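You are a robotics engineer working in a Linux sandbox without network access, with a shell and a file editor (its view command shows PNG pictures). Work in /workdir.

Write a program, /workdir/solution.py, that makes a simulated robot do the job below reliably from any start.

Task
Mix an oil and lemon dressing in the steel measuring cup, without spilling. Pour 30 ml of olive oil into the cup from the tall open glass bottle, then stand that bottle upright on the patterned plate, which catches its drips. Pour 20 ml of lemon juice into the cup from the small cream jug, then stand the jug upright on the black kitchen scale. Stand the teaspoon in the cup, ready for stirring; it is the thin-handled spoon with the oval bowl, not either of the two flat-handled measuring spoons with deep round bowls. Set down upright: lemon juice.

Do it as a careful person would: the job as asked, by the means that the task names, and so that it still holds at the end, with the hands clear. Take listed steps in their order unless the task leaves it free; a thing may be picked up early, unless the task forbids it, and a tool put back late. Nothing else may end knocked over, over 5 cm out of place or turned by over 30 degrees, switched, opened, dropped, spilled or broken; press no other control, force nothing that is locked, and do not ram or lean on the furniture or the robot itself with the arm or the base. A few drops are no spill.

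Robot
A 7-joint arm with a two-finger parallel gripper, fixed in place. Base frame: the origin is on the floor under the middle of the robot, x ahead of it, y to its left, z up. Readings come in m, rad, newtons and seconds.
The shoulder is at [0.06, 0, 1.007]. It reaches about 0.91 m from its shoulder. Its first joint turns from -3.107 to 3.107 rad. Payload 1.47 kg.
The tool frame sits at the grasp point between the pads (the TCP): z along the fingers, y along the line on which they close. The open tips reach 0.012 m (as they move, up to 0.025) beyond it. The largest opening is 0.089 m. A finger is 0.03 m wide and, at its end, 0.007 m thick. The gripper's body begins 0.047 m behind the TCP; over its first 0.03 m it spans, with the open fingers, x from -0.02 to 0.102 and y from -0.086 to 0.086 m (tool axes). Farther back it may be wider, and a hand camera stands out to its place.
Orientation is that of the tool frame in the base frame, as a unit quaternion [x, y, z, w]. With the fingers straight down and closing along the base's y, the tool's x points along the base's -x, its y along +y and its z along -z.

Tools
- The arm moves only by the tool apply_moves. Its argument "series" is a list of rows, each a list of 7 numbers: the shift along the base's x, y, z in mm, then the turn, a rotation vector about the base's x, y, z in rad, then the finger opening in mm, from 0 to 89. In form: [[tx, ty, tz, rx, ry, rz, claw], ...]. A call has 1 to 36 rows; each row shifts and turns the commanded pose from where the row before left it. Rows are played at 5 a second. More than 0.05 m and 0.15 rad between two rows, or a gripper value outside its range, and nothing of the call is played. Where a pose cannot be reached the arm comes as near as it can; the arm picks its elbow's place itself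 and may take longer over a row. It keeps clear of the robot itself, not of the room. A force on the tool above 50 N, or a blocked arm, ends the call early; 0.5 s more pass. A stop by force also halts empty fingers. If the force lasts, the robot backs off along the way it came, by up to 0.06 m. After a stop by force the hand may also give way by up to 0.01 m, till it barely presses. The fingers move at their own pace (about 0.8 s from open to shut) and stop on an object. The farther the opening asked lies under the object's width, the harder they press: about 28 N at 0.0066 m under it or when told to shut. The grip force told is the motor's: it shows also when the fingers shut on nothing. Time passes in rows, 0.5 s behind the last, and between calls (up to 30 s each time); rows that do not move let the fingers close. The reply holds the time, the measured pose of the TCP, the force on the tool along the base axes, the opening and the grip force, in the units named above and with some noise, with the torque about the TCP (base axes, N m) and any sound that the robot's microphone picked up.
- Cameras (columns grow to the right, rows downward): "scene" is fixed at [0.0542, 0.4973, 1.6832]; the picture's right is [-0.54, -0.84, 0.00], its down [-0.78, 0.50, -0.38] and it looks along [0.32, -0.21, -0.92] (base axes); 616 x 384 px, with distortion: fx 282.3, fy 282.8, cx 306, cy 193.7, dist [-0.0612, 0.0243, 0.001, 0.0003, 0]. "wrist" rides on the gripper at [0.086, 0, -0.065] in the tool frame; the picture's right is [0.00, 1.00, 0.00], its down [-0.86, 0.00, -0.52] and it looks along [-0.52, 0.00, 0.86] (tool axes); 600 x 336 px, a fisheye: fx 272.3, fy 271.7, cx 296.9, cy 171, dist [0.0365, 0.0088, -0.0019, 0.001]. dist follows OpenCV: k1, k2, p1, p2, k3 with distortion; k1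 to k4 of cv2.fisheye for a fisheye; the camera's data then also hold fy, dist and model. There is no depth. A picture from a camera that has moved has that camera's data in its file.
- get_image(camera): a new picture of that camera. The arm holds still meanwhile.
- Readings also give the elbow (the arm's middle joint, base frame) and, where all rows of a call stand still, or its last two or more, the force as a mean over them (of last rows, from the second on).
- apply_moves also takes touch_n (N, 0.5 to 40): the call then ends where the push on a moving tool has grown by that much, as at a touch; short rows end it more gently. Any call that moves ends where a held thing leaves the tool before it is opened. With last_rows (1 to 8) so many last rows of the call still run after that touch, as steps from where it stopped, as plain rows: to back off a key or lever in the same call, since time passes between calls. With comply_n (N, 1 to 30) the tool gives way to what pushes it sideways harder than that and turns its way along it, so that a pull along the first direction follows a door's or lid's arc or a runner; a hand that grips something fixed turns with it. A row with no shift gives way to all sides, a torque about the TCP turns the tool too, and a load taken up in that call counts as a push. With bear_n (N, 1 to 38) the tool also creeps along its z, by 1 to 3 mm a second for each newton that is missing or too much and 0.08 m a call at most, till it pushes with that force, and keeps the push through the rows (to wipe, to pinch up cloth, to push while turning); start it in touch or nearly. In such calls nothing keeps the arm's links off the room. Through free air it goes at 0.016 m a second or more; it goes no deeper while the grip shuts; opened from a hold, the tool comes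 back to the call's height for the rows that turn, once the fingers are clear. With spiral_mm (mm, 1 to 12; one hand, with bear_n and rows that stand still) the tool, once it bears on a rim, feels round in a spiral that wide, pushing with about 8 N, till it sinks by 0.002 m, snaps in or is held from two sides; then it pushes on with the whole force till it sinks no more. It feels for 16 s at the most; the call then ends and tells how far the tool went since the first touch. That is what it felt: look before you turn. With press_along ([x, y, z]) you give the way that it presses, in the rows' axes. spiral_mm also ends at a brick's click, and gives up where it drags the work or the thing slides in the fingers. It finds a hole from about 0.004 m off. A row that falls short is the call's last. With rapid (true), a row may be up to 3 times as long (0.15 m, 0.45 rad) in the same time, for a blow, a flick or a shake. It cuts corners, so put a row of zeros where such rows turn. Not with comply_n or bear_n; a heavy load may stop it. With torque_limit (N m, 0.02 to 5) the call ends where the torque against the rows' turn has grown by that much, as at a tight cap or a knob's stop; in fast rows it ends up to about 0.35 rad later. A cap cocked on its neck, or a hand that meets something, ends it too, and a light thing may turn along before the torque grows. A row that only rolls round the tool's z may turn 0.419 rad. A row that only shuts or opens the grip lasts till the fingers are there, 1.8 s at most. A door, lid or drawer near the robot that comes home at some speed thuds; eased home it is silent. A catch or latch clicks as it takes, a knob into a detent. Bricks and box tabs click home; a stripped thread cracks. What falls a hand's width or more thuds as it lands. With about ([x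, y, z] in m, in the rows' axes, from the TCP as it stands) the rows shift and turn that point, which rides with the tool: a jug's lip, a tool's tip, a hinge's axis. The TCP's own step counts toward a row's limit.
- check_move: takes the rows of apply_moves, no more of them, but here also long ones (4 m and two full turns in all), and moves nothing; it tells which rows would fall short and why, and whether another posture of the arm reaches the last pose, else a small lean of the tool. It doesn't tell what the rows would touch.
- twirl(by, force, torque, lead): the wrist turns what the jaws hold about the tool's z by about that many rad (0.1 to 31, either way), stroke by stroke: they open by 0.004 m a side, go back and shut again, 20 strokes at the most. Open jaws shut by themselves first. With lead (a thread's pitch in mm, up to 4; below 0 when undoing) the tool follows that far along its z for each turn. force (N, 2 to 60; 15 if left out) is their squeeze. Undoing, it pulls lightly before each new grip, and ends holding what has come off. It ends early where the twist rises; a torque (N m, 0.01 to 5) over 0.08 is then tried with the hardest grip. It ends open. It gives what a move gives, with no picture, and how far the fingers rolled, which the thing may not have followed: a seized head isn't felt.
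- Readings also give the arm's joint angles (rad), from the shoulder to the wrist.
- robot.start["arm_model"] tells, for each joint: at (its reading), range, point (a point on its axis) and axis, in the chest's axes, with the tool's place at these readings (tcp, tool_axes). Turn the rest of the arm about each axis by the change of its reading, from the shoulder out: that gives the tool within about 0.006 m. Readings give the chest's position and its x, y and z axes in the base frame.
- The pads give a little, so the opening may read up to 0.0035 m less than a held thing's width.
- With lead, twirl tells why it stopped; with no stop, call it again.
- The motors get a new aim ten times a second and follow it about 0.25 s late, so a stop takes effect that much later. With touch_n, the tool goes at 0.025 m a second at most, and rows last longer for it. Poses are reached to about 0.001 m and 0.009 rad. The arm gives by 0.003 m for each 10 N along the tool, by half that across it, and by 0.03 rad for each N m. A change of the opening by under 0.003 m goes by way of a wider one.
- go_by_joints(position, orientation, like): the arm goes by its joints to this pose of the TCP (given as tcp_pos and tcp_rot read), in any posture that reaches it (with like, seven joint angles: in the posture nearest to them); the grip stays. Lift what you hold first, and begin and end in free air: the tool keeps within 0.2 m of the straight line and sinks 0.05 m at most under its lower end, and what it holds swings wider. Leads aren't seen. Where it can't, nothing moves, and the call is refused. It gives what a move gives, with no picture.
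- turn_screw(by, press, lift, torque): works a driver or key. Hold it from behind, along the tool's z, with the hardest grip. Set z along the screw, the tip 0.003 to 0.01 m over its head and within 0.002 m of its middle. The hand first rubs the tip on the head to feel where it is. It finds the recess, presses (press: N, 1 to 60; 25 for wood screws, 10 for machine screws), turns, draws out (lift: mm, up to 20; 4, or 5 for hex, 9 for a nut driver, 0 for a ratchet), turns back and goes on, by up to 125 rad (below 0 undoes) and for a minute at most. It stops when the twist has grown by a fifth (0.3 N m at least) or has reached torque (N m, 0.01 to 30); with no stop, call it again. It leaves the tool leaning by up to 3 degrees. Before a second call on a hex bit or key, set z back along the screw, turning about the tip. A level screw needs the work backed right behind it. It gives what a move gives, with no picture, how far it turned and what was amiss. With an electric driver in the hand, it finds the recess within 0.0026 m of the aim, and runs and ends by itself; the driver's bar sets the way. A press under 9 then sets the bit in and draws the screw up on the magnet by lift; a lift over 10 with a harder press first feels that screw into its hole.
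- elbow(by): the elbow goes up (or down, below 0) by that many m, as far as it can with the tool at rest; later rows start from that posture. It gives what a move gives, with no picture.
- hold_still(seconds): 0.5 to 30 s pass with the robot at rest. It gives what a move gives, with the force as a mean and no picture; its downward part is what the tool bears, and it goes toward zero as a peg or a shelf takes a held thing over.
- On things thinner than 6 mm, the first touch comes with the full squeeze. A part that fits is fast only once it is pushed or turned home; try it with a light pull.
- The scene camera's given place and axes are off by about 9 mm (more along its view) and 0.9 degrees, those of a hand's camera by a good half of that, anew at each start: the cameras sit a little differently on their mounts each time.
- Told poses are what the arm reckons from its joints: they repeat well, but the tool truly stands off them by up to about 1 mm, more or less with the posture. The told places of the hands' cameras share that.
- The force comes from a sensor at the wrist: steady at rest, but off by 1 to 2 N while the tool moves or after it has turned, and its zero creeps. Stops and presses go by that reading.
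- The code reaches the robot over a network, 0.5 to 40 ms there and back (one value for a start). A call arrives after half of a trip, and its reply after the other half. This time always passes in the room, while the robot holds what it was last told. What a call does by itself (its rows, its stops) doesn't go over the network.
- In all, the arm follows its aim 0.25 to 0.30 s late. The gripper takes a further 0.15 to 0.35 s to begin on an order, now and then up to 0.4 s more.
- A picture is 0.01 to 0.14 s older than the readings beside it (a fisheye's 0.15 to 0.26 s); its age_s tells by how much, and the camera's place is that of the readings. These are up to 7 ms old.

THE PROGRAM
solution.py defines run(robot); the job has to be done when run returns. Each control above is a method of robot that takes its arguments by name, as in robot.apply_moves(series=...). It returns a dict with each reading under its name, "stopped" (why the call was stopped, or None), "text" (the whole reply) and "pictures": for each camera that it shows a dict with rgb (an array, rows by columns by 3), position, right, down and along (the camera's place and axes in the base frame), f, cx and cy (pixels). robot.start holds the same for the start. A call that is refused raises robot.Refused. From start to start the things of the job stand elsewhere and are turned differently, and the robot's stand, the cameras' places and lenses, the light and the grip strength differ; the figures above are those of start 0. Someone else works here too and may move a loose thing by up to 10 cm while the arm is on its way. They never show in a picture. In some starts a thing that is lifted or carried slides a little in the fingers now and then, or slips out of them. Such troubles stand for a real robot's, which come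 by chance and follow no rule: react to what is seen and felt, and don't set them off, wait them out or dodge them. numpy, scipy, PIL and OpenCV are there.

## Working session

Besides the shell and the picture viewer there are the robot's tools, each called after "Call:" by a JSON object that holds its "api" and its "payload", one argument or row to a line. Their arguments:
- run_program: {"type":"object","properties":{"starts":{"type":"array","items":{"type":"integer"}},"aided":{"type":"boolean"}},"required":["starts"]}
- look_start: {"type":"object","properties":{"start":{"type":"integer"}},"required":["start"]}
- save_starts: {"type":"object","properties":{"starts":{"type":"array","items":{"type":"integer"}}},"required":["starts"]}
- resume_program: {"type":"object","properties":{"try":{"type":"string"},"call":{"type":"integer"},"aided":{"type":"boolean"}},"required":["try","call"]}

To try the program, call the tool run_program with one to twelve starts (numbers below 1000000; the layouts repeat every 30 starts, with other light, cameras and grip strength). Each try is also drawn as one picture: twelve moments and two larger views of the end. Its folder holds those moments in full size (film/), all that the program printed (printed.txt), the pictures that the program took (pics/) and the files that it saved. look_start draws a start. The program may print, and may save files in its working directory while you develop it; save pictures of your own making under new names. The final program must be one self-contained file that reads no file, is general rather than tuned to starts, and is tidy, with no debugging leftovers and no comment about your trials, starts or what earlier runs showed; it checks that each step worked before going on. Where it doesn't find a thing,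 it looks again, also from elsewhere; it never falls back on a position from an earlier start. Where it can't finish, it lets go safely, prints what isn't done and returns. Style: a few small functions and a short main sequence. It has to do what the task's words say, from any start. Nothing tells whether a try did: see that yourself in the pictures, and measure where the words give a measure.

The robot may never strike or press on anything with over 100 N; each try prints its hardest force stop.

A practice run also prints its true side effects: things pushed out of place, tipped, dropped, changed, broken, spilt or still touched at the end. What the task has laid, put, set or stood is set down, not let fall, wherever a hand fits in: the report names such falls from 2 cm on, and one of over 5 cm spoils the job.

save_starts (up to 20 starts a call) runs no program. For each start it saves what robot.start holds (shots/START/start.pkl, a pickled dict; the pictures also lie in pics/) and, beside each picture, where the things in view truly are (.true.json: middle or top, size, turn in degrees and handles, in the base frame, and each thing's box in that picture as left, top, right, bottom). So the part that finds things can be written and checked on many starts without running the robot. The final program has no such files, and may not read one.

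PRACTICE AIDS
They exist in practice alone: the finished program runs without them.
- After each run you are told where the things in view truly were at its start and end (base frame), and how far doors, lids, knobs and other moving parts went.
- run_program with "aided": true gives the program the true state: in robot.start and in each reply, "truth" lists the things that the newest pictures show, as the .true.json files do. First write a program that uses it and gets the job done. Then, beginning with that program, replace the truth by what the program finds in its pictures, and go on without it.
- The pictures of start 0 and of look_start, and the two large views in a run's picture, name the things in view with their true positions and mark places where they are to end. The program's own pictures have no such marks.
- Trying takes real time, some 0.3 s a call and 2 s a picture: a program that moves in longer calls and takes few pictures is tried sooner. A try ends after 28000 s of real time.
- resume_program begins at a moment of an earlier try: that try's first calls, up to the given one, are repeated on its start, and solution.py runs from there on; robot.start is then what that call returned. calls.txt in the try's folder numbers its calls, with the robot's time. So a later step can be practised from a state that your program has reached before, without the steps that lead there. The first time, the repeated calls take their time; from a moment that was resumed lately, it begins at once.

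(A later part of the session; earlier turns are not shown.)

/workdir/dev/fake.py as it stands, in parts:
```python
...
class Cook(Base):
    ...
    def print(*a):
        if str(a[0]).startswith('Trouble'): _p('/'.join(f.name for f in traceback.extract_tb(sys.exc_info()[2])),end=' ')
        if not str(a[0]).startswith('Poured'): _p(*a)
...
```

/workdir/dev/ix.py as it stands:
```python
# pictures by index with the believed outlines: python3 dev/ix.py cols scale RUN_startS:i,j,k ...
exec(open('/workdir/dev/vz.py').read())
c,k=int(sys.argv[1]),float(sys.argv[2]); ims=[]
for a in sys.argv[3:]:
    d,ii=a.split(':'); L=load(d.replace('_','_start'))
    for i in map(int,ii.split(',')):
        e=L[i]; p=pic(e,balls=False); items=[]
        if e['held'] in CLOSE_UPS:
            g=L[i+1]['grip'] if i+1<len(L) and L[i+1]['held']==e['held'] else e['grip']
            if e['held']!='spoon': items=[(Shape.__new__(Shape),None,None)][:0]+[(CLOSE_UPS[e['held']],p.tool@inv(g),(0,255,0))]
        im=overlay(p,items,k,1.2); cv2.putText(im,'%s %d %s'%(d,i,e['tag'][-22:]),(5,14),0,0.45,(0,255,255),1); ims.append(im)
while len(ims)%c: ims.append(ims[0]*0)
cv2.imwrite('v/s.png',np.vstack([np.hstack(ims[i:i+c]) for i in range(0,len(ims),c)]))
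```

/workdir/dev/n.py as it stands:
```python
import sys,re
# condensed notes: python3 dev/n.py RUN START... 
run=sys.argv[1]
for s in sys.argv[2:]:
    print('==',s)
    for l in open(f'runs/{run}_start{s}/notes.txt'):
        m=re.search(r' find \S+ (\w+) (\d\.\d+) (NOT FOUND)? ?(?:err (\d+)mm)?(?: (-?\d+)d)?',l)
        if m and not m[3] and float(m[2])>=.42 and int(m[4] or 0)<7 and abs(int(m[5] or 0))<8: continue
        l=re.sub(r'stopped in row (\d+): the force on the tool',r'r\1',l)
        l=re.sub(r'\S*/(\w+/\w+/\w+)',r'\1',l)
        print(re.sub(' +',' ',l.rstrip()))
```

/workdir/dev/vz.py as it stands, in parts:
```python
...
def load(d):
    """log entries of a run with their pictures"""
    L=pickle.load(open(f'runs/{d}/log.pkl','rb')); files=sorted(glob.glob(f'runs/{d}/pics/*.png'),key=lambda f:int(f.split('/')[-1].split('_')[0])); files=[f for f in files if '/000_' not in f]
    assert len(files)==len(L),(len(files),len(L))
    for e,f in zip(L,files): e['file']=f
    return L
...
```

Call:
{"api": "run_program", "payload": {
  "starts": [61,62,64,65,40,43,45,47,52,57,59,42],
  "aided": false
}}

```text
start 61: the program ran to its end; ended at 415 s after 200 calls; force stops 0; side effects: none; picture: runs/021_start61/film.png
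truly, at the start (base frame, m): olive oil bottle middle [0.326, -0.327, 1.034], turned -133.0 degrees; steel measuring cup middle [0.327, -0.178, 0.932], turned 1.0 degrees; salad plate middle [0.549, 0.263, 0.911], turned 4.0 degrees; lemon juice jug middle [0.302, 0.068, 0.95], turned 160.0 degrees; kitchen scale pan top [0.751, 0.0, 0.918], turned -90.0 degrees; teaspoon middle [0.557, -0.203, 0.907], turned 17.0 degrees; big measuring spoon middle [0.438, -0.048, 0.909], turned -90.0 degrees; small measuring spoon middle [0.498, -0.047, 0.906], turned -90.0 degrees; kitchen scale tare button middle [0.647, -0.055, 0.919], slid to -0.0 (shut 0.0, open 0.002)
truly, at the end (base frame, m): olive oil bottle middle [0.549, 0.264, 1.039], turned -63.0 degrees; steel measuring cup middle [0.327, -0.178, 0.932], turned 1.0 degrees; salad plate middle [0.549, 0.263, 0.911], turned 4.0 degrees; lemon juice jug middle [0.737, -0.017, 0.968], turned -103.0 degrees; kitchen scale pan top [0.751, 0.0, 0.918], turned -90.0 degrees; teaspoon middle [0.326, -0.198, 0.953], turned 50.0 degrees; big measuring spoon middle [0.438, -0.048, 0.909], turned -90.0 degrees; small measuring spoon middle [0.498, -0.047, 0.906], turned -90.0 degrees; radish sprout middle [0.548, -0.431, 0.914], turned -152.0 degrees; grey bowl middle [0.548, -0.47, 0.946], turned -90.0 degrees; lettuce leaf middle [0.518, -0.48, 0.918], turned -82.0 degrees; pak choi leaf middle [0.58, -0.449, 0.911], turned 141.0 degrees
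truly, parts that move: kitchen scale tare button slides from 0 (shut) to 2 (open) mm: -0 at the start, -0 to -0 on the way, -0 at the end
Poured about 29 ml of oil and 19 ml of lemon juice.

start 62: the program ran to its end; ended at 510 s after 240 calls; force stops 0; side effects: none; picture: runs/021_start62/film.png
truly, at the start (base frame, m): olive oil bottle middle [0.319, -0.366, 1.034], turned 166.0 degrees; steel measuring cup middle [0.376, -0.084, 0.932], turned -4.0 degrees; salad plate middle [0.665, 0.361, 0.911], turned -100.0 degrees; lemon juice jug middle [0.339, 0.281, 0.95], turned 76.0 degrees; kitchen scale pan top [0.826, 0.1, 0.918], turned -90.0 degrees; teaspoon middle [0.698, -0.15, 0.907], turned -87.0 degrees
truly, at the end (base frame, m): steel measuring cup middle [0.376, -0.084, 0.932], turned -4.0 degrees; salad plate middle [0.665, 0.361, 0.911], turned -100.0 degrees; lemon juice jug middle [0.804, 0.082, 0.968], turned -131.0 degrees; kitchen scale pan top [0.826, 0.1, 0.918], turned -90.0 degrees; teaspoon middle [0.402, -0.061, 0.953], turned -109.0 degrees; big measuring spoon middle [0.513, 0.052, 0.909], turned -90.0 degrees; small measuring spoon middle [0.573, 0.053, 0.906], turned -90.0 degrees; kitchen scale tare button middle [0.722, 0.045, 0.919], slid to -0.0 (shut 0.0, open 0.002); salt dish middle [0.78, -0.14, 0.923], turned -90.0 degrees; radish sprout middle [0.623, -0.331, 0.914], turned -152.0 degrees; grey bowl middle [0.623, -0.37, 0.946], turned -90.0 degrees; pak choi leaf middle [0.655, -0.349, 0.911], turned 141.0 degrees; lettuce leaf middle [0.593, -0.38, 0.918], turned -82.0 degrees; kitchen scale middle [0.808, 0.1, 0.909], turned -90.0 degrees; cress sprig middle [0.654, -0.395, 0.917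], turned 57.0 degrees; pak choi leaf middle [0.612, -0.404, 0.911], turned -13.0 degrees
truly, parts that move: kitchen scale tare button slides from 0 (shut) to 2 (open) mm: -0 at the start, -0 to -0 on the way, -0 at the end; top drawer slides from 0 (shut) to 475 (open) mm: 0 at the start, 0 to 0 on the way, 0 at the end; second drawer slides from 0 (shut) to 475 (open) mm: 0 at the start, 0 to 0 on the way, 0 at the end
Trouble: the spoon is not to be seen where it was.
Poured about 29 ml of oil and 19 ml of lemon juice.

start 64: the program ran to its end; ended at 447 s after 219 calls; force stops 0; side effects: none; picture: runs/021_start64/film.png
truly, at the start (base frame, m): olive oil bottle middle [0.506, 0.137, 1.034], turned 134.0 degrees; steel measuring cup middle [0.348, 0.193, 0.932], turned -44.0 degrees; salad plate middle [0.327, 0.65, 0.911], turned -132.0 degrees; lemon juice jug middle [0.168, 0.389, 0.95], turned -46.0 degrees; kitchen scale pan top [0.575, 0.576, 0.918], turned -45.0 degrees; teaspoon middle [0.626, 0.338, 0.907], turned -92.0 degrees; big measuring spoon middle [0.388, 0.321, 0.909], turned -45.0 degrees
truly, at the end (base frame, m): olive oil bottle middle [0.326, 0.648, 1.039], turned 151.0 degrees; steel measuring cup middle [0.348, 0.193, 0.932], turned -44.0 degrees; salad plate middle [0.327, 0.65, 0.911], turned -132.0 degrees; lemon juice jug middle [0.552, 0.565, 0.968], turned -162.0 degrees; kitchen scale pan top [0.575, 0.576, 0.918], turned -45.0 degrees; teaspoon middle [0.354, 0.208, 0.953], turned -79.0 degrees; big measuring spoon middle [0.388, 0.321, 0.909], turned -45.0 degrees; small measuring spoon middle [0.43, 0.363, 0.906], turned -45.0 degrees
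truly, parts that move: kitchen scale tare button slides from 0 (shut) to 2 (open) mm: -0 at the start, -0 to -0 on the way, -0 at the end
Poured about 29 ml of oil and 20 ml of lemon juice.

start 65: the program ran to its end; ended at 516 s after 249 calls; force stops 0; side effects: none; picture: runs/021_start65/film.png
truly, at the start (base frame, m): olive oil bottle middle [0.496, 0.112, 1.034], turned -66.0 degrees; steel measuring cup middle [0.296, 0.294, 0.932], turned -93.0 degrees; salad plate middle [0.277, 0.566, 0.911], turned -45.0 degrees; lemon juice jug middle [0.065, 0.379, 0.95], turned -45.0 degrees; kitchen scale pan top [0.597, 0.644, 0.918], turned -45.0 degrees; teaspoon middle [0.628, 0.448, 0.907], turned -139.0 degrees; big measuring spoon middle [0.41, 0.389, 0.909], turned -45.0 degrees
truly, at the end (base frame, m): olive oil bottle middle [0.278, 0.563, 1.039], turned -21.0 degrees; steel measuring cup middle [0.296, 0.294, 0.932], turned -94.0 degrees; salad plate middle [0.277, 0.566, 0.911], turned -45.0 degrees; lemon juice jug middle [0.574, 0.639, 0.968], turned 174.0 degrees; kitchen scale pan top [0.597, 0.644, 0.918], turned -45.0 degrees; teaspoon middle [0.326, 0.277, 0.955], turned -160.0 degrees; big measuring spoon middle [0.41, 0.389, 0.909], turned -45.0 degrees; small measuring spoon middle [0.452, 0.432, 0.906], turned -45.0 degrees
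truly, parts that move: kitchen scale tare button slides from 0 (shut) to 2 (open) mm: -0 at the start, -0 to -0 on the way, -0 at the end; top drawer slides from 0 (shut) to 475 (open) mm: 0 at the start, 0 to 0 on the way, 0 at the end
Trouble: the spoon is not to be seen where it was.
Poured about 29 ml of oil and 19 ml of lemon juice.

start 40: the program ran to its end; ended at 536 s after 254 calls; force stops 0; side effects: none; picture: runs/021_start40/film.png
truly, at the start (base frame, m): olive oil bottle middle [0.382, -0.589, 1.034], turned 59.0 degrees; steel measuring cup middle [0.323, -0.278, 0.932], turned -155.0 degrees; salad plate middle [0.653, 0.147, 0.911], turned 7.0 degrees; lemon juice jug middle [0.455, 0.013, 0.95], turned 93.0 degrees; kitchen scale pan top [0.878, -0.148, 0.918], turned -90.0 degrees; teaspoon middle [0.696, -0.425, 0.907], turned 11.0 degrees
truly, at the end (base frame, m): olive oil bottle middle [0.65, 0.158, 1.039], turned 137.0 degrees; steel measuring cup middle [0.323, -0.278, 0.932], turned -155.0 degrees; salad plate middle [0.653, 0.147, 0.911], turned 7.0 degrees; lemon juice jug middle [0.85, -0.131, 0.968], turned 122.0 degrees; kitchen scale pan top [0.878, -0.148, 0.918], turned -90.0 degrees; teaspoon middle [0.278, -0.288, 0.956], turned 29.0 degrees; big measuring spoon middle [0.565, -0.196, 0.909], turned -90.0 degrees
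truly, parts that move: kitchen scale tare button slides from 0 (shut) to 2 (open) mm: -0 at the start, -0 to -0 on the way, -0 at the end
Poured about 30 ml of oil and 19 ml of lemon juice.

start 43: the program ran to its end; ended at 623 s after 273 calls; force stops 0; side effects: none; picture: runs/021_start43/film.png
truly, at the start (base frame, m): olive oil bottle middle [0.303, -0.439, 1.034], turned 31.0 degrees; steel measuring cup middle [0.401, -0.241, 0.932], turned 34.0 degrees; salad plate middle [0.736, 0.296, 0.911], turned 76.0 degrees; lemon juice jug middle [0.434, 0.395, 0.95], turned 72.0 degrees; kitchen scale pan top [0.878, 0.009, 0.918], turned -90.0 degrees; teaspoon middle [0.656, -0.214, 0.907], turned -97.0 degrees
truly, at the end (base frame, m): olive oil bottle middle [0.735, 0.296, 1.039], turned 64.0 degrees; steel measuring cup middle [0.401, -0.241, 0.932], turned 34.0 degrees; salad plate middle [0.736, 0.296, 0.911], turned 76.0 degrees; lemon juice jug middle [0.86, 0.023, 0.968], turned 78.0 degrees; teaspoon middle [0.656, -0.214, 0.907], turned -97.0 degrees; big measuring spoon middle [0.565, -0.039, 0.909], turned -90.0 degrees; small measuring spoon middle [0.625, -0.038, 0.906], turned -90.0 degrees
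truly, parts that move: kitchen scale tare button slides from 0 (shut) to 2 (open) mm: -0 at the start, -0 to -0 on the way, -0 at the end; top drawer slides from 0 (shut) to 475 (open) mm: 0 at the start, 0 to 0 on the way, 0 at the end; ceiling light switch turns from -7 (shut) to 7 (open) degrees: 7 at the start, 7 to 7 on the way, 7 at the end; cupboard light switch turns from -7 (shut) to 7 (open) degrees: 7 at the start, 7 to 7 on the way, 7 at the end
Trouble: the arm has no clear way.
Trouble: the spoon is not to be seen where it was.
Trouble: the spoon is not where it seemed to be.
Trouble: the arm has no clear way.
Trouble: the arm has no clear way.
Trouble: the arm has no clear way.
Poured about 31 ml of oil and 19 ml of lemon juice.
Not done: stand the teaspoon in the cup.

start 45: the program ran to its end; ended at 395 s after 179 calls; force stops 0; side effects: none; picture: runs/021_start45/film.png
truly, at the start (base frame, m): olive oil bottle middle [0.35, -0.22, 1.034], turned -174.0 degrees; steel measuring cup middle [0.488, -0.215, 0.932], turned -91.0 degrees; salad plate middle [0.705, 0.372, 0.911], turned -87.0 degrees; lemon juice jug middle [0.338, 0.3, 0.95], turned 39.0 degrees; kitchen scale pan top [0.878, 0.021, 0.918], turned -90.0 degrees; teaspoon middle [0.748, -0.25, 0.907], turned 2.0 degrees
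truly, at the end (base frame, m): olive oil bottle middle [0.707, 0.372, 1.039], turned -59.0 degrees; steel measuring cup middle [0.488, -0.215, 0.932], turned -91.0 degrees; salad plate middle [0.705, 0.372, 0.911], turned -87.0 degrees; lemon juice jug middle [0.879, 0.004, 0.968], turned -56.0 degrees; kitchen scale pan top [0.878, 0.021, 0.918], turned -90.0 degrees; teaspoon middle [0.48, -0.255, 0.953], turned 71.0 degrees; radish sprout middle [0.675, -0.41, 0.914], turned -152.0 degrees; grey bowl middle [0.675, -0.449, 0.946], turned -90.0 degrees; lettuce leaf middle [0.645, -0.459, 0.918], turned -82.0 degrees; big measuring spoon middle [0.565, -0.027, 0.909], turned -90.0 degrees; pak choi leaf middle [0.707, -0.428, 0.911], turned 141.0 degrees; pak choi leaf middle [0.664, -0.483, 0.911], turned -13.0 degrees; cress sprig middle [0.706, -0.474, 0.917], turned 57.0 degrees; small measuring spoon middle [0.625, -0.026, 0.906], turned -90.0 degrees; salt dish middle [0.78, -0.14, 0.923], turned -90.0 degrees; kitchen scale tare button middle [0.774, -0.034, 0.919], slid to -0.0 (shut 0.0, open 0.002)
truly, parts that move: kitchen scale tare button slides from 0 (shut) to 2 (open) mm: -0 at the start, -0 to -0 on the way, -0 at the end; top drawer slides from 0 (shut) to 475 (open) mm: 0 at the start, 0 to 0 on the way, 0 at the end
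Poured about 30 ml of oil and 21 ml of lemon juice.

start 47: the program ran to its end; ended at 436 s after 212 calls; force stops 0; side effects: none; picture: runs/021_start47/film.png
truly, at the start (base frame, m): olive oil bottle middle [0.053, -0.54, 1.034], turned -88.0 degrees; steel measuring cup middle [0.124, -0.305, 0.932], turned -174.0 degrees; salad plate middle [0.56, -0.294, 0.911], turned -139.0 degrees; lemon juice jug middle [0.421, -0.149, 0.95], turned -61.0 degrees; kitchen scale pan top [0.559, -0.612, 0.918], turned -135.0 degrees; teaspoon middle [0.233, -0.608, 0.907], turned -63.0 degrees
truly, at the end (base frame, m): olive oil bottle middle [0.564, -0.293, 1.039], turned -22.0 degrees; steel measuring cup middle [0.124, -0.305, 0.932], turned -174.0 degrees; salad plate middle [0.56, -0.294, 0.911], turned -139.0 degrees; lemon juice jug middle [0.531, -0.613, 0.968], turned -148.0 degrees; kitchen scale pan top [0.559, -0.612, 0.918], turned -135.0 degrees; teaspoon middle [0.131, -0.292, 0.953], turned -142.0 degrees; big measuring spoon middle [0.304, -0.425, 0.909], turned -135.0 degrees; small measuring spoon middle [0.346, -0.467, 0.906], turned -135.0 degrees; salt dish middle [0.347, -0.686, 0.923], turned -135.0 degrees
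truly, parts that move: kitchen scale tare button slides from 0 (shut) to 2 (open) mm: -0 at the start, -0 to -0 on the way, -0 at the end; top drawer slides from 0 (shut) to 475 (open) mm: 0 at the start, 0 to 0 on the way, 0 at the end; second drawer slides from 0 (shut) to 475 (open) mm: 0 at the start, 0 to 0 on the way, 0 at the end
Poured about 29 ml of oil and 19 ml of lemon juice.

start 52: the program ran to its end; ended at 477 s after 228 calls; force stops 0; side effects: none; picture: runs/021_start52/film.png
truly, at the start (base frame, m): olive oil bottle middle [0.53, 0.127, 1.034], turned 104.0 degrees; steel measuring cup middle [0.297, 0.254, 0.932], turned -138.0 degrees; salad plate middle [0.252, 0.592, 0.911], turned 140.0 degrees; lemon juice jug middle [0.02, 0.504, 0.95], turned 149.0 degrees; kitchen scale pan top [0.57, 0.571, 0.918], turned -45.0 degrees; teaspoon middle [0.585, 0.373, 0.907], turned -127.0 degrees; big measuring spoon middle [0.383, 0.316, 0.909], turned -45.0 degrees; small measuring spoon middle [0.425, 0.359, 0.906], turned -45.0 degrees
truly, at the end (base frame, m): olive oil bottle middle [0.25, 0.593, 1.039], turned 171.0 degrees; steel measuring cup middle [0.297, 0.254, 0.932], turned -138.0 degrees; salad plate middle [0.252, 0.592, 0.911], turned 140.0 degrees; lemon juice jug middle [0.548, 0.557, 0.968], turned -174.0 degrees; kitchen scale pan top [0.57, 0.571, 0.918], turned -45.0 degrees; teaspoon middle [0.27, 0.268, 0.955], turned -39.0 degrees; big measuring spoon middle [0.383, 0.316, 0.909], turned -45.0 degrees; small measuring spoon middle [0.425, 0.359, 0.906], turned -45.0 degrees; kitchen scale tare button middle [0.536, 0.458, 0.919], slid to -0.0 (shut 0.0, open 0.002)
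truly, parts that move: kitchen scale tare button slides from 0 (shut) to 2 (open) mm: -0 at the start, -0 to -0 on the way, -0 at the end; top drawer slides from 0 (shut) to 475 (open) mm: 0 at the start, 0 to 0 on the way, 0 at the end; second drawer slides from 0 (shut) to 475 (open) mm: 0 at the start, 0 to 0 on the way, 0 at the end
Poured about 29 ml of oil and 20 ml of lemon juice.

start 57: the program ran to its end; ended at 557 s after 251 calls; force stops 0; side effects: none; picture: runs/021_start57/film.png
truly, at the start (base frame, m): olive oil bottle middle [0.431, -0.246, 1.034], turned 49.0 degrees; steel measuring cup middle [0.333, -0.105, 0.932], turned 6.0 degrees; salad plate middle [0.594, 0.224, 0.911], turned 7.0 degrees; lemon juice jug middle [0.311, 0.341, 0.95], turned 67.0 degrees; kitchen scale pan top [0.773, 0.0, 0.918], turned -90.0 degrees; teaspoon middle [0.693, -0.234, 0.907], turned -103.0 degrees; big measuring spoon middle [0.46, -0.048, 0.909], turned -90.0 degrees; small measuring spoon middle [0.52, -0.047, 0.906], turned -90.0 degrees; kitchen scale tare button middle [0.669, -0.055, 0.919], slid to -0.0 (shut 0.0, open 0.002)
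truly, at the end (base frame, m): olive oil bottle middle [0.589, 0.226, 1.039], turned 97.0 degrees; steel measuring cup middle [0.333, -0.105, 0.932], turned 6.0 degrees; salad plate middle [0.594, 0.224, 0.911], turned 7.0 degrees; lemon juice jug middle [0.752, 0.015, 0.968], turned 116.0 degrees; kitchen scale pan top [0.773, 0.0, 0.918], turned -90.0 degrees; teaspoon middle [0.36, -0.077, 0.955], turned -97.0 degrees; big measuring spoon middle [0.46, -0.048, 0.909], turned -90.0 degrees; small measuring spoon middle [0.52, -0.047, 0.906], turned -90.0 degrees; kitchen scale tare button middle [0.669, -0.055, 0.919], slid to -0.0 (shut 0.0, open 0.002)
truly, parts that move: kitchen scale tare button slides from 0 (shut) to 2 (open) mm: -0 at the start, -0 to -0 on the way, -0 at the end; top drawer slides from 0 (shut) to 475 (open) mm: 0 at the start, 0 to 0 on the way, 0 at the end; second drawer slides from 0 (shut) to 475 (open) mm: 0 at the start, 0 to 0 on the way, 0 at the end
Trouble: the arm stopped: stopped in row 8: the held thing left the tool; the commanded pose is now the measured one.
Poured about 29 ml of oil and 20 ml of lemon juice.

start 59: the program ran to its end; ended at 469 s after 230 calls; force stops 0; side effects: none; picture: runs/021_start59/film.png
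truly, at the start (base frame, m): olive oil bottle middle [0.704, -0.085, 1.034], turned 163.0 degrees; steel measuring cup middle [0.447, 0.035, 0.932], turned 167.0 degrees; salad plate middle [0.315, 0.637, 0.911], turned -130.0 degrees; lemon juice jug middle [0.2, 0.32, 0.95], turned -39.0 degrees; kitchen scale pan top [0.647, 0.595, 0.918], turned -45.0 degrees; teaspoon middle [0.582, 0.204, 0.907], turned -98.0 degrees
truly, at the end (base frame, m): olive oil bottle middle [0.318, 0.633, 1.039], turned -120.0 degrees; steel measuring cup middle [0.447, 0.035, 0.932], turned 167.0 degrees; salad plate middle [0.315, 0.637, 0.911], turned -130.0 degrees; lemon juice jug middle [0.628, 0.591, 0.968], turned 153.0 degrees; kitchen scale pan top [0.647, 0.595, 0.918], turned -45.0 degrees; teaspoon middle [0.443, 0.07, 0.958], turned -110.0 degrees; big measuring spoon middle [0.459, 0.34, 0.909], turned -45.0 degrees
truly, parts that move: kitchen scale tare button slides from 0 (shut) to 2 (open) mm: -0 at the start, -0 to -0 on the way, -0 at the end
Poured about 29 ml of oil and 19 ml of lemon juice.

start 42: the program ran to its end; ended at 691 s after 321 calls; force stops 0; side effects: teaspoon was dropped, not set down; picture: runs/021_start42/film.png
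truly, at the start (base frame, m): olive oil bottle middle [0.345, -0.265, 1.034], turned -162.0 degrees; steel measuring cup middle [0.458, -0.141, 0.932], turned 82.0 degrees; salad plate middle [0.728, 0.196, 0.911], turned 144.0 degrees; lemon juice jug middle [0.399, 0.094, 0.95], turned -148.0 degrees; kitchen scale pan top [0.878, -0.074, 0.918], turned -90.0 degrees; teaspoon middle [0.626, -0.357, 0.907], turned -145.0 degrees
truly, at the end (base frame, m): olive oil bottle middle [0.73, 0.194, 1.039], turned -139.0 degrees; steel measuring cup middle [0.458, -0.141, 0.932], turned 82.0 degrees; salad plate middle [0.728, 0.196, 0.911], turned 143.0 degrees; lemon juice jug middle [0.86, -0.091, 0.968], turned -116.0 degrees; kitchen scale pan top [0.878, -0.074, 0.918], turned -90.0 degrees; teaspoon middle [0.548, -0.103, 0.908], turned -99.0 degrees; big measuring spoon middle [0.566, -0.122, 0.909], turned -90.0 degrees; small measuring spoon middle [0.625, -0.121, 0.906], turned -90.0 degrees
truly, parts that move: top drawer slides from 0 (shut) to 475 (open) mm: 0 at the start, 0 to 0 on the way, 0 at the end; kitchen scale tare button slides from 0 (shut) to 2 (open) mm: -0 at the start, -0 to -0 on the way, -0 at the end
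Trouble: the arm stopped: stopped in row 10: the held thing left the tool; the commanded pose is now the measured one.
Trouble: the arm stopped: stopped in row 1: the held thing left the tool; the commanded pose is now the measured one.
Trouble: the spoon is not to be seen where it was.
Trouble: the spoon is not where it seemed to be.
Poured about 30 ml of oil and 19 ml of lemon juice.
```

```bash
cd /workdir
python3 dev/n.py 021 43 42 62 65 57 | grep -v "hold \|pour \|level " | cut -c1-170; python3 dev/disp.py 021 61 62 64 65 40 43 45 47 52 57 59 42
```

```text
== 43
 8 22 find survey/identify spoon 0.34
 14 86 find pour/find_again cup 0.30 NOT FOUND
 22 165 stop put/let_down/glide r24 [ 0.1 0.1 -4.2]
 23 165 release bottle lean 0.5 height 0.1
 40 302 stop put/let_down/glide r23 [-0.1 -0.1 -0.3]
 41 302 release jug lean 0.2 height -0.3
 53 374 find tand_spoon/pick_up/confirm spoon 0.41
 55 386 find take/line_up/locate spoon 0.39 NOT FOUND
 55 386 TROUBLE take/line_up/locate the spoon is not to be seen where it was
 65 444 find tand_spoon/pick_up/confirm spoon 0.39 NOT FOUND
 66 447 find tand_spoon/pick_up/confirm spoon 0.37 NOT FOUND
 66 447 TROUBLE stand_spoon/pick_up/confirm the spoon is not where it seemed to be
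 75 467 find survey/identify spoon 0.36
 76 501 spoon in cup 0.21
 77 504 TROUBLE pick_up/take/plan
 87 560 TROUBLE pick_up/take/plan
 97 619 TROUBLE pick_up/take/plan
== 42
 14 96 find pour/find_again cup 0.40
 29 223 stop put/let_down/glide r21 [ 0. -0.3 -4.5]
 30 223 release bottle lean 0.3 height 0.2
 31 230 find release/release/locate bottle 0.38
 32 234 find set_down/confirm plate 0.39
 49 367 stop put/let_down/glide r23 [-0.1 0.2 -0.4]
 50 367 release jug lean 0.1 height -0.3
 55 402 stop pick_up/take/glide r11 [-0.2 0.3 1. ]
 55 406 stop take/go/glide stopped in row 10: the held thing left t [-0.2 0.3 1.1]
 55 406 TROUBLE pick_up/take/go the arm stopped: stopped in row 10: the held thing left the tool; the commanded pose is now the measured one
 67 484 stop pick_up/take/glide r11 [-0.2 0.1 0.8]
 69 502 stop stand_spoon/go/glide stopped in row 1: the held thing left th [0.1 0.3 0. ]
 69 502 TROUBLE stand_spoon/stand_spoon/go the arm stopped: stopped in row 1: the held thing left the tool; the commanded pose is now the measured one
 79 557 find tand_spoon/pick_up/confirm spoon 0.26 NOT FOUND
 80 560 find tand_spoon/pick_up/confirm spoon 0.40
 82 574 find take/line_up/locate spoon 0.37 NOT FOUND
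 82 574 TROUBLE take/line_up/locate the spoon is not to be seen where it was
 92 629 find tand_spoon/pick_up/confirm spoon 0.39 NOT FOUND
 93 633 find tand_spoon/pick_up/confirm spoon 0.39 NOT FOUND
 93 633 TROUBLE stand_spoon/pick_up/confirm the spoon is not where it seemed to be
102 654 find survey/identify spoon 0.40
103 688 spoon in cup 0.60
== 62
 23 169 stop put/let_down/glide r22 [-0.1 0.1 -4. ]
 24 169 release bottle lean 0.5 height 1.6
 27 185 TROUBLE pick_up/take/plan
 31 230 stop turn_jug/let_down/glide r5 [-0.2 -0.2 -2.2]
 32 231 stop turn_jug/let_down/glide r3 [ 0.1 0.1 -2.6]
 33 231 release jug lean 0.3 height 6.3
 50 370 stop put/let_down/glide r24 [ 0.1 0.1 -1.3]
 51 370 release jug lean 0.1 height -1.5
 53 380 FORCED move_spoon
 56 393 find take/line_up/locate spoon 0.30 NOT FOUND
 56 393 TROUBLE take/line_up/locate the spoon is not to be seen where it was
 68 476 stop pick_up/take/glide r11 [-0.1 -0.2 0.3]
 72 507 spoon in cup 0.57
== 65
 23 178 stop put/let_down/glide r21 [ 0. 0.2 -4.8]
 24 178 release bottle lean 0.1 height 1.5
 27 193 TROUBLE pick_up/take/plan
 31 224 stop turn_jug/let_down/glide r8 [-0.3 -0.2 -2.8]
 32 224 release jug lean 0.3 height -0.6
 51 372 stop put/let_down/glide r23 [ 0. -0.1 0. ]
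 52 372 release jug lean 2.1 height 1.1
 57 399 find take/line_up/locate spoon 0.27 NOT FOUND
 57 399 TROUBLE take/line_up/locate the spoon is not to be seen where it was
 69 480 stop pick_up/take/glide r10 [-0.2 -0.1 0.6]
 73 513 spoon in cup 0.79
== 57
 23 184 stop put/let_down/glide r21 [-0.1 0. -4.7]
 24 184 release bottle lean 0.2 height 1.4
 26 195 find set_down/confirm plate 0.39
 27 198 TROUBLE pick_up/take/plan
 31 246 stop turn_jug/let_down/glide r9 [-0.4 -0.2 -2.9]
 32 246 release jug lean 0.0 height 0.0
 49 386 stop put/let_down/glide r23 [-0.5 -0.4 0.5]
 50 386 release jug lean 0.2 height 0.9
 58 441 stop pick_up/take/glide r11 [-0.4 -0.2 0.7]
 58 445 stop take/go/glide stopped in row 8: the held thing left th [-0.2 0.1 0.2]
 58 445 TROUBLE pick_up/take/go the arm stopped: stopped in row 8: the held thing left the tool; the commanded pose is now the measured one
 70 522 stop pick_up/take/glide r11 [-0.2 0.5 0.6]
 74 554 spoon in cup 0.67
```

View /workdir/v/s.png

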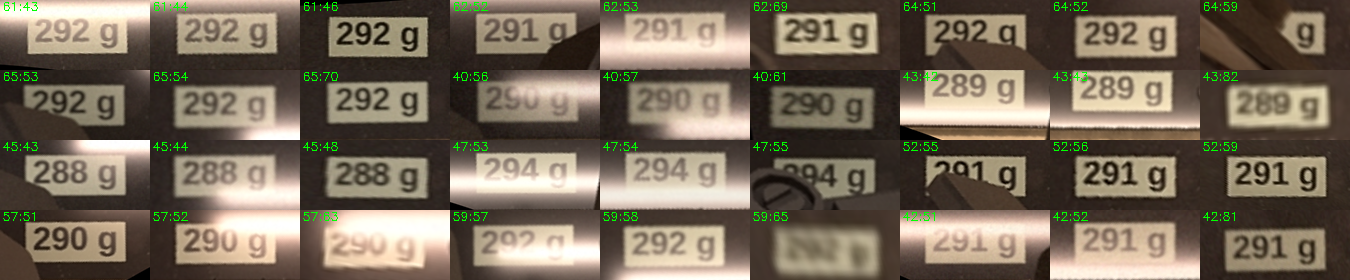

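```bash
cd /workdir; python3 dev/ix.py 3 1 021_43:53,54,55,65,66,77 021_42:69,79,80,82,92,103
```

```text
(no output)
```

View /workdir/v/s.png

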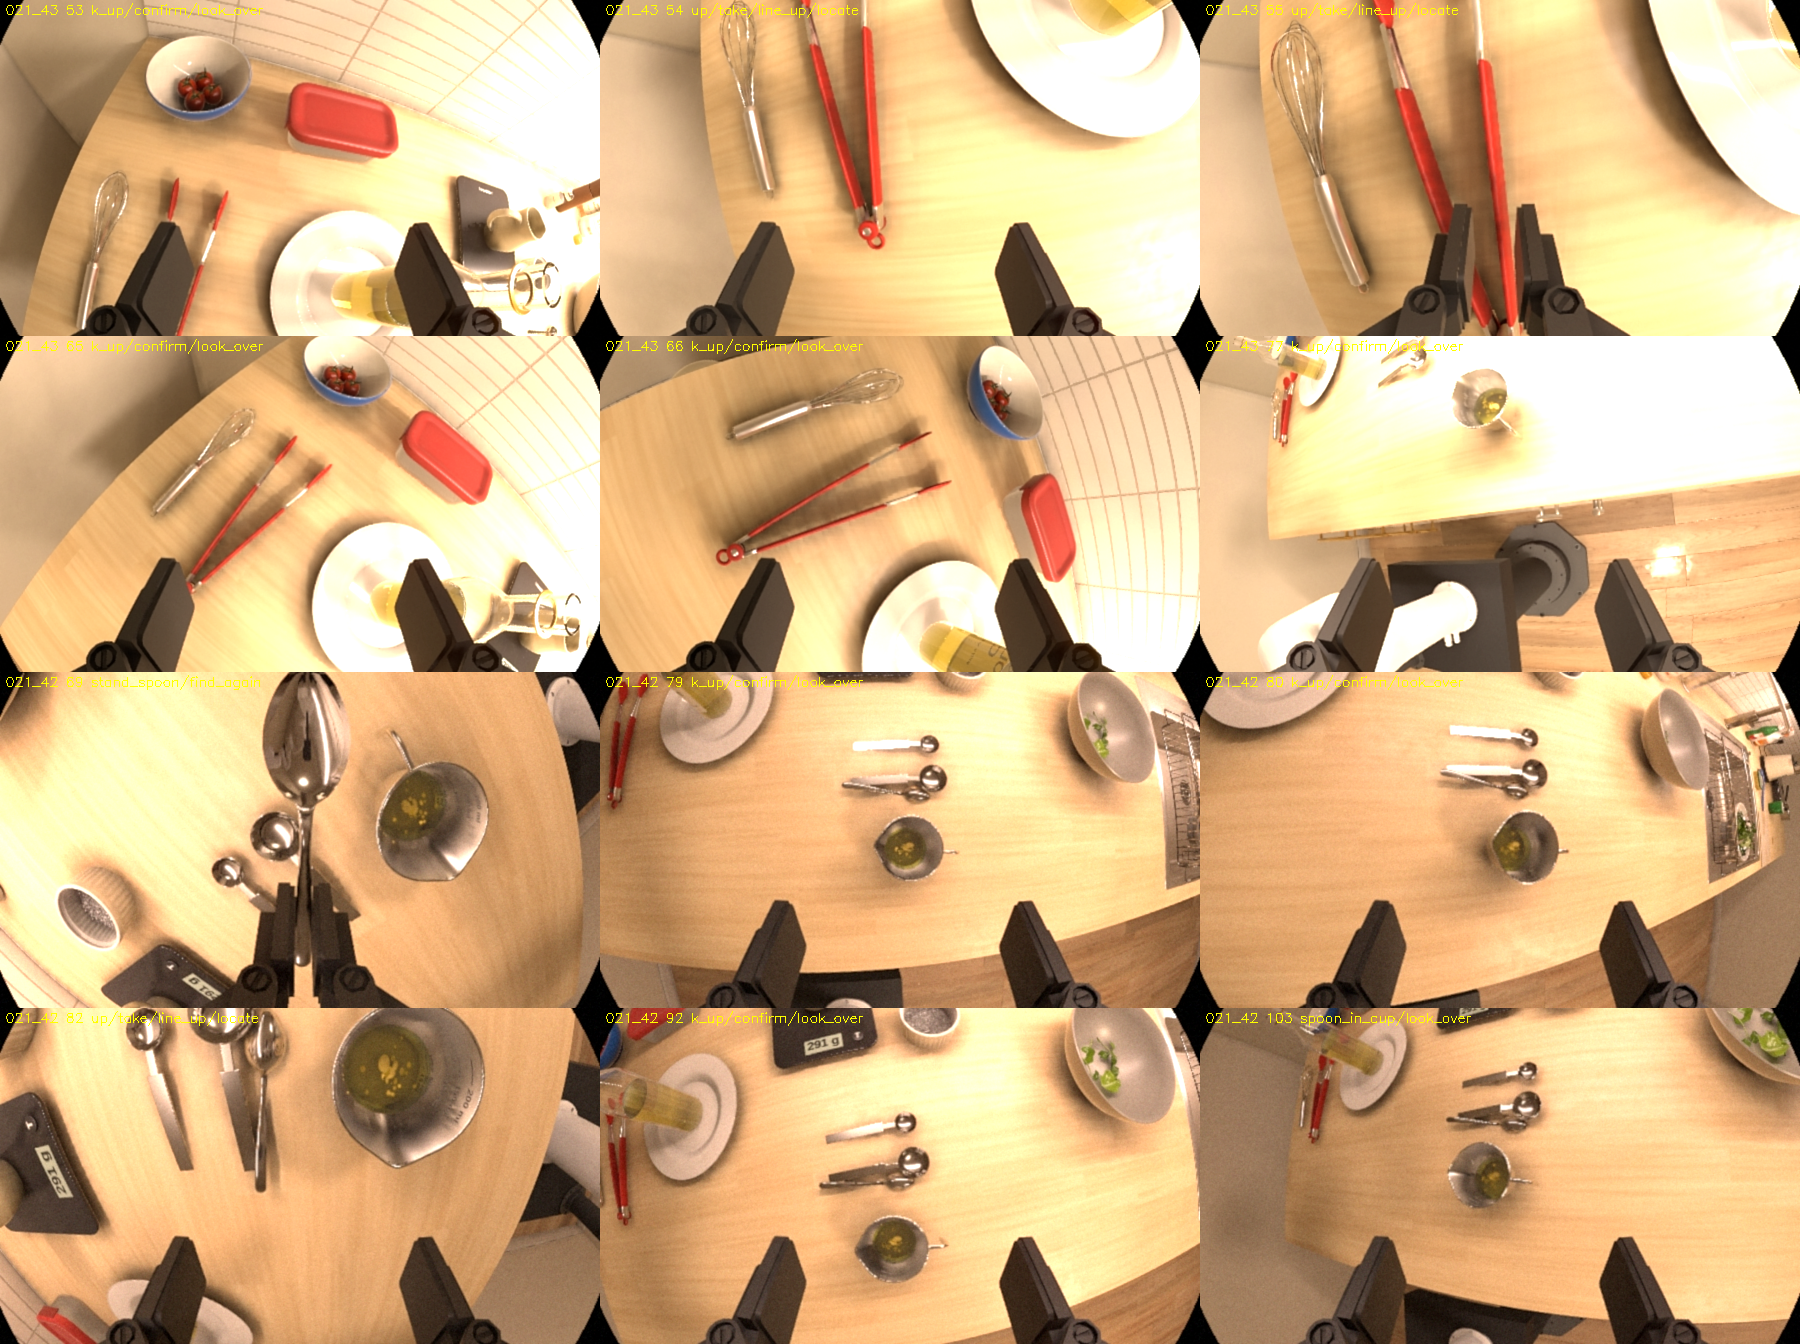

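```bash
cd /workdir && python3 dev/ix.py 3 1 021_43:2,3,4 021_62:54,55,56 021_65:55,56,57 021_42:66,67,68; python3 - <<'EOF'
import pickle
for S in (42,57):
    L=pickle.load(open(f'runs/021_start{S}/log.pkl','rb'))
    print([(i,round(1000*e['read']['gripper_width'],1),e['grip'][:3,3].round(3).tolist(),e['grip'][:3,2].round(2).tolist()) for i,e in enumerate(L) if e['held']=='spoon'])
EOF
grep -c FORCED runs/021_*/notes.txt | tr '\n' ' '; grep -h "spoon" runs/021_start{61,64,40,45,47,52,59}/notes.txt | awk '{$1="";$2="";print}' | sed 's/find [a-z_\/]*\/\([a-z]*\) spoon/\1/' | tr '\n' ';' | cut -c1-2500
```

```text
[(68, 8.4, [-0.074, -0.002, 0.027], [0.04, 0.07, -1.0]), (69, 8.4, [-0.074, -0.002, 0.027], [0.04, 0.07, -1.0])]
[(71, 2.7, [-0.074, -0.0, 0.026], [-0.06, 0.0, -1.0]), (72, 2.7, [-0.074, -0.0, 0.026], [-0.06, 0.0, -1.0]), (73, 2.7, [-0.074, -0.0, 0.026], [-0.06, 0.0, -1.0])]
runs/021_start40/notes.txt:1 runs/021_start42/notes.txt:0 runs/021_start43/notes.txt:0 runs/021_start45/notes.txt:0 runs/021_start47/notes.txt:0 runs/021_start52/notes.txt:0 runs/021_start57/notes.txt:0 runs/021_start59/notes.txt:0 runs/021_start61/notes.txt:1 runs/021_start62/notes.txt:1 runs/021_start64/notes.txt:0 runs/021_start65/notes.txt:0   identify 0.73;  FORCED move_spoon;  confirm 0.72;  locate 0.63;  locate 0.54;  stop nd_spoon/move_spoon/take/glide stopped in row 11: the force on the tool [-0.2 0. 0.5];  stop /move_spoon/put/let_down/glide stopped in row 23: the force on the tool [-0.1 -0.4 0.3];  release spoon lean 0.1 height -0.7;  locate 0.64;  confirm 0.73;  locate 0.66;  locate 0.68;  stop stand_spoon/pick_up/take/glide stopped in row 10: the force on the tool [-0.4 -0.4 0.4];  find oon/stand_spoon/find_again cup 0.58;  find n/stand_spoon/spoon_in_cup cup 0.62;  spoon in cup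 0.76;  identify 0.57;  confirm 0.64;  locate 0.71;  locate 0.66;  locate 0.74;  locate 0.68;  locate 0.69;  stop stand_spoon/pick_up/take/glide stopped in row 11: the force on the tool [-0.4 -0.1 0.3];  find oon/stand_spoon/find_again cup 0.71;  find n/stand_spoon/spoon_in_cup cup 0.66;  spoon in cup 0.69;  identify 0.42;  FORCED move_spoon;  confirm 0.64;  locate 0.68;  locate 0.54;  stop nd_spoon/move_spoon/take/glide stopped in row 9: the force on the tool [-0.7 -0.1 0.4];  stop /move_spoon/put/let_down/glide stopped in row 22: the force on the tool [-0.3 0.3 0.9];  release spoon lean 0.2 height 0.5;  locate 0.63;  confirm 0.74;  locate 0.65;  locate 0.59;  locate 0.63;  locate 0.57;  locate 0.64;  stop stand_spoon/pick_up/take/glide stopped in row 10: the force on the tool [0.2 0.5 1.1];  find oon/stand_spoon/find_again cup 0.67;  stop stand_spoon/stand_spoon/glide stopped in row 10: the force on the tool [-0.1 -0.4 -0.5];  find n/stand_spoon/spoon_in_cup cup 0.50;  spoon in cup 0.76;  identify 0.46;  confirm 0.60;  locate 0.70;  locate 0.66;  stop stand_spoon/pick_up/take/glide stopped in row 11: the force on the tool [0.5 0.4 0.6];  find oon/stand_spoon/find_again cup 0.62;  find n/stand_spoon/spoon_in_cup cup 0.67;  spoon in cup 0.65;  identify 0.60;  confirm 0.73;  locate 0.72;  locate 0.78;  stop stand_spoon/pick_up/take/glide stopped in row 10: the force on the tool [-0.2 0.4 0.6];  find oon/stand_spoon/find_again cup 0.59;  stop stand_spoon/stand_spoon/glide stopped in row 10: the force on the tool [0.2 0.1 0. ];  find n/stand_spoon/spoon_in_cup cup 0.59;  spoon in cup 0.70;  identify 0.51;  confirm 0.56;  locate 0.50;  locate 0.49;  stop stand_spoon/pick_up/take/glide stopped in row 10: the force on the tool [-0.2 0. 0.7];  find oon/stand_spoon/find_again cup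 0.59;  find n/stand_spoon/spoon_in_cup cup 0.62;  spoon in cup 0.72;  identify 0.57;  confirm 0.55;  locate 0.63;  locate 0.65;  stop stand_s
```

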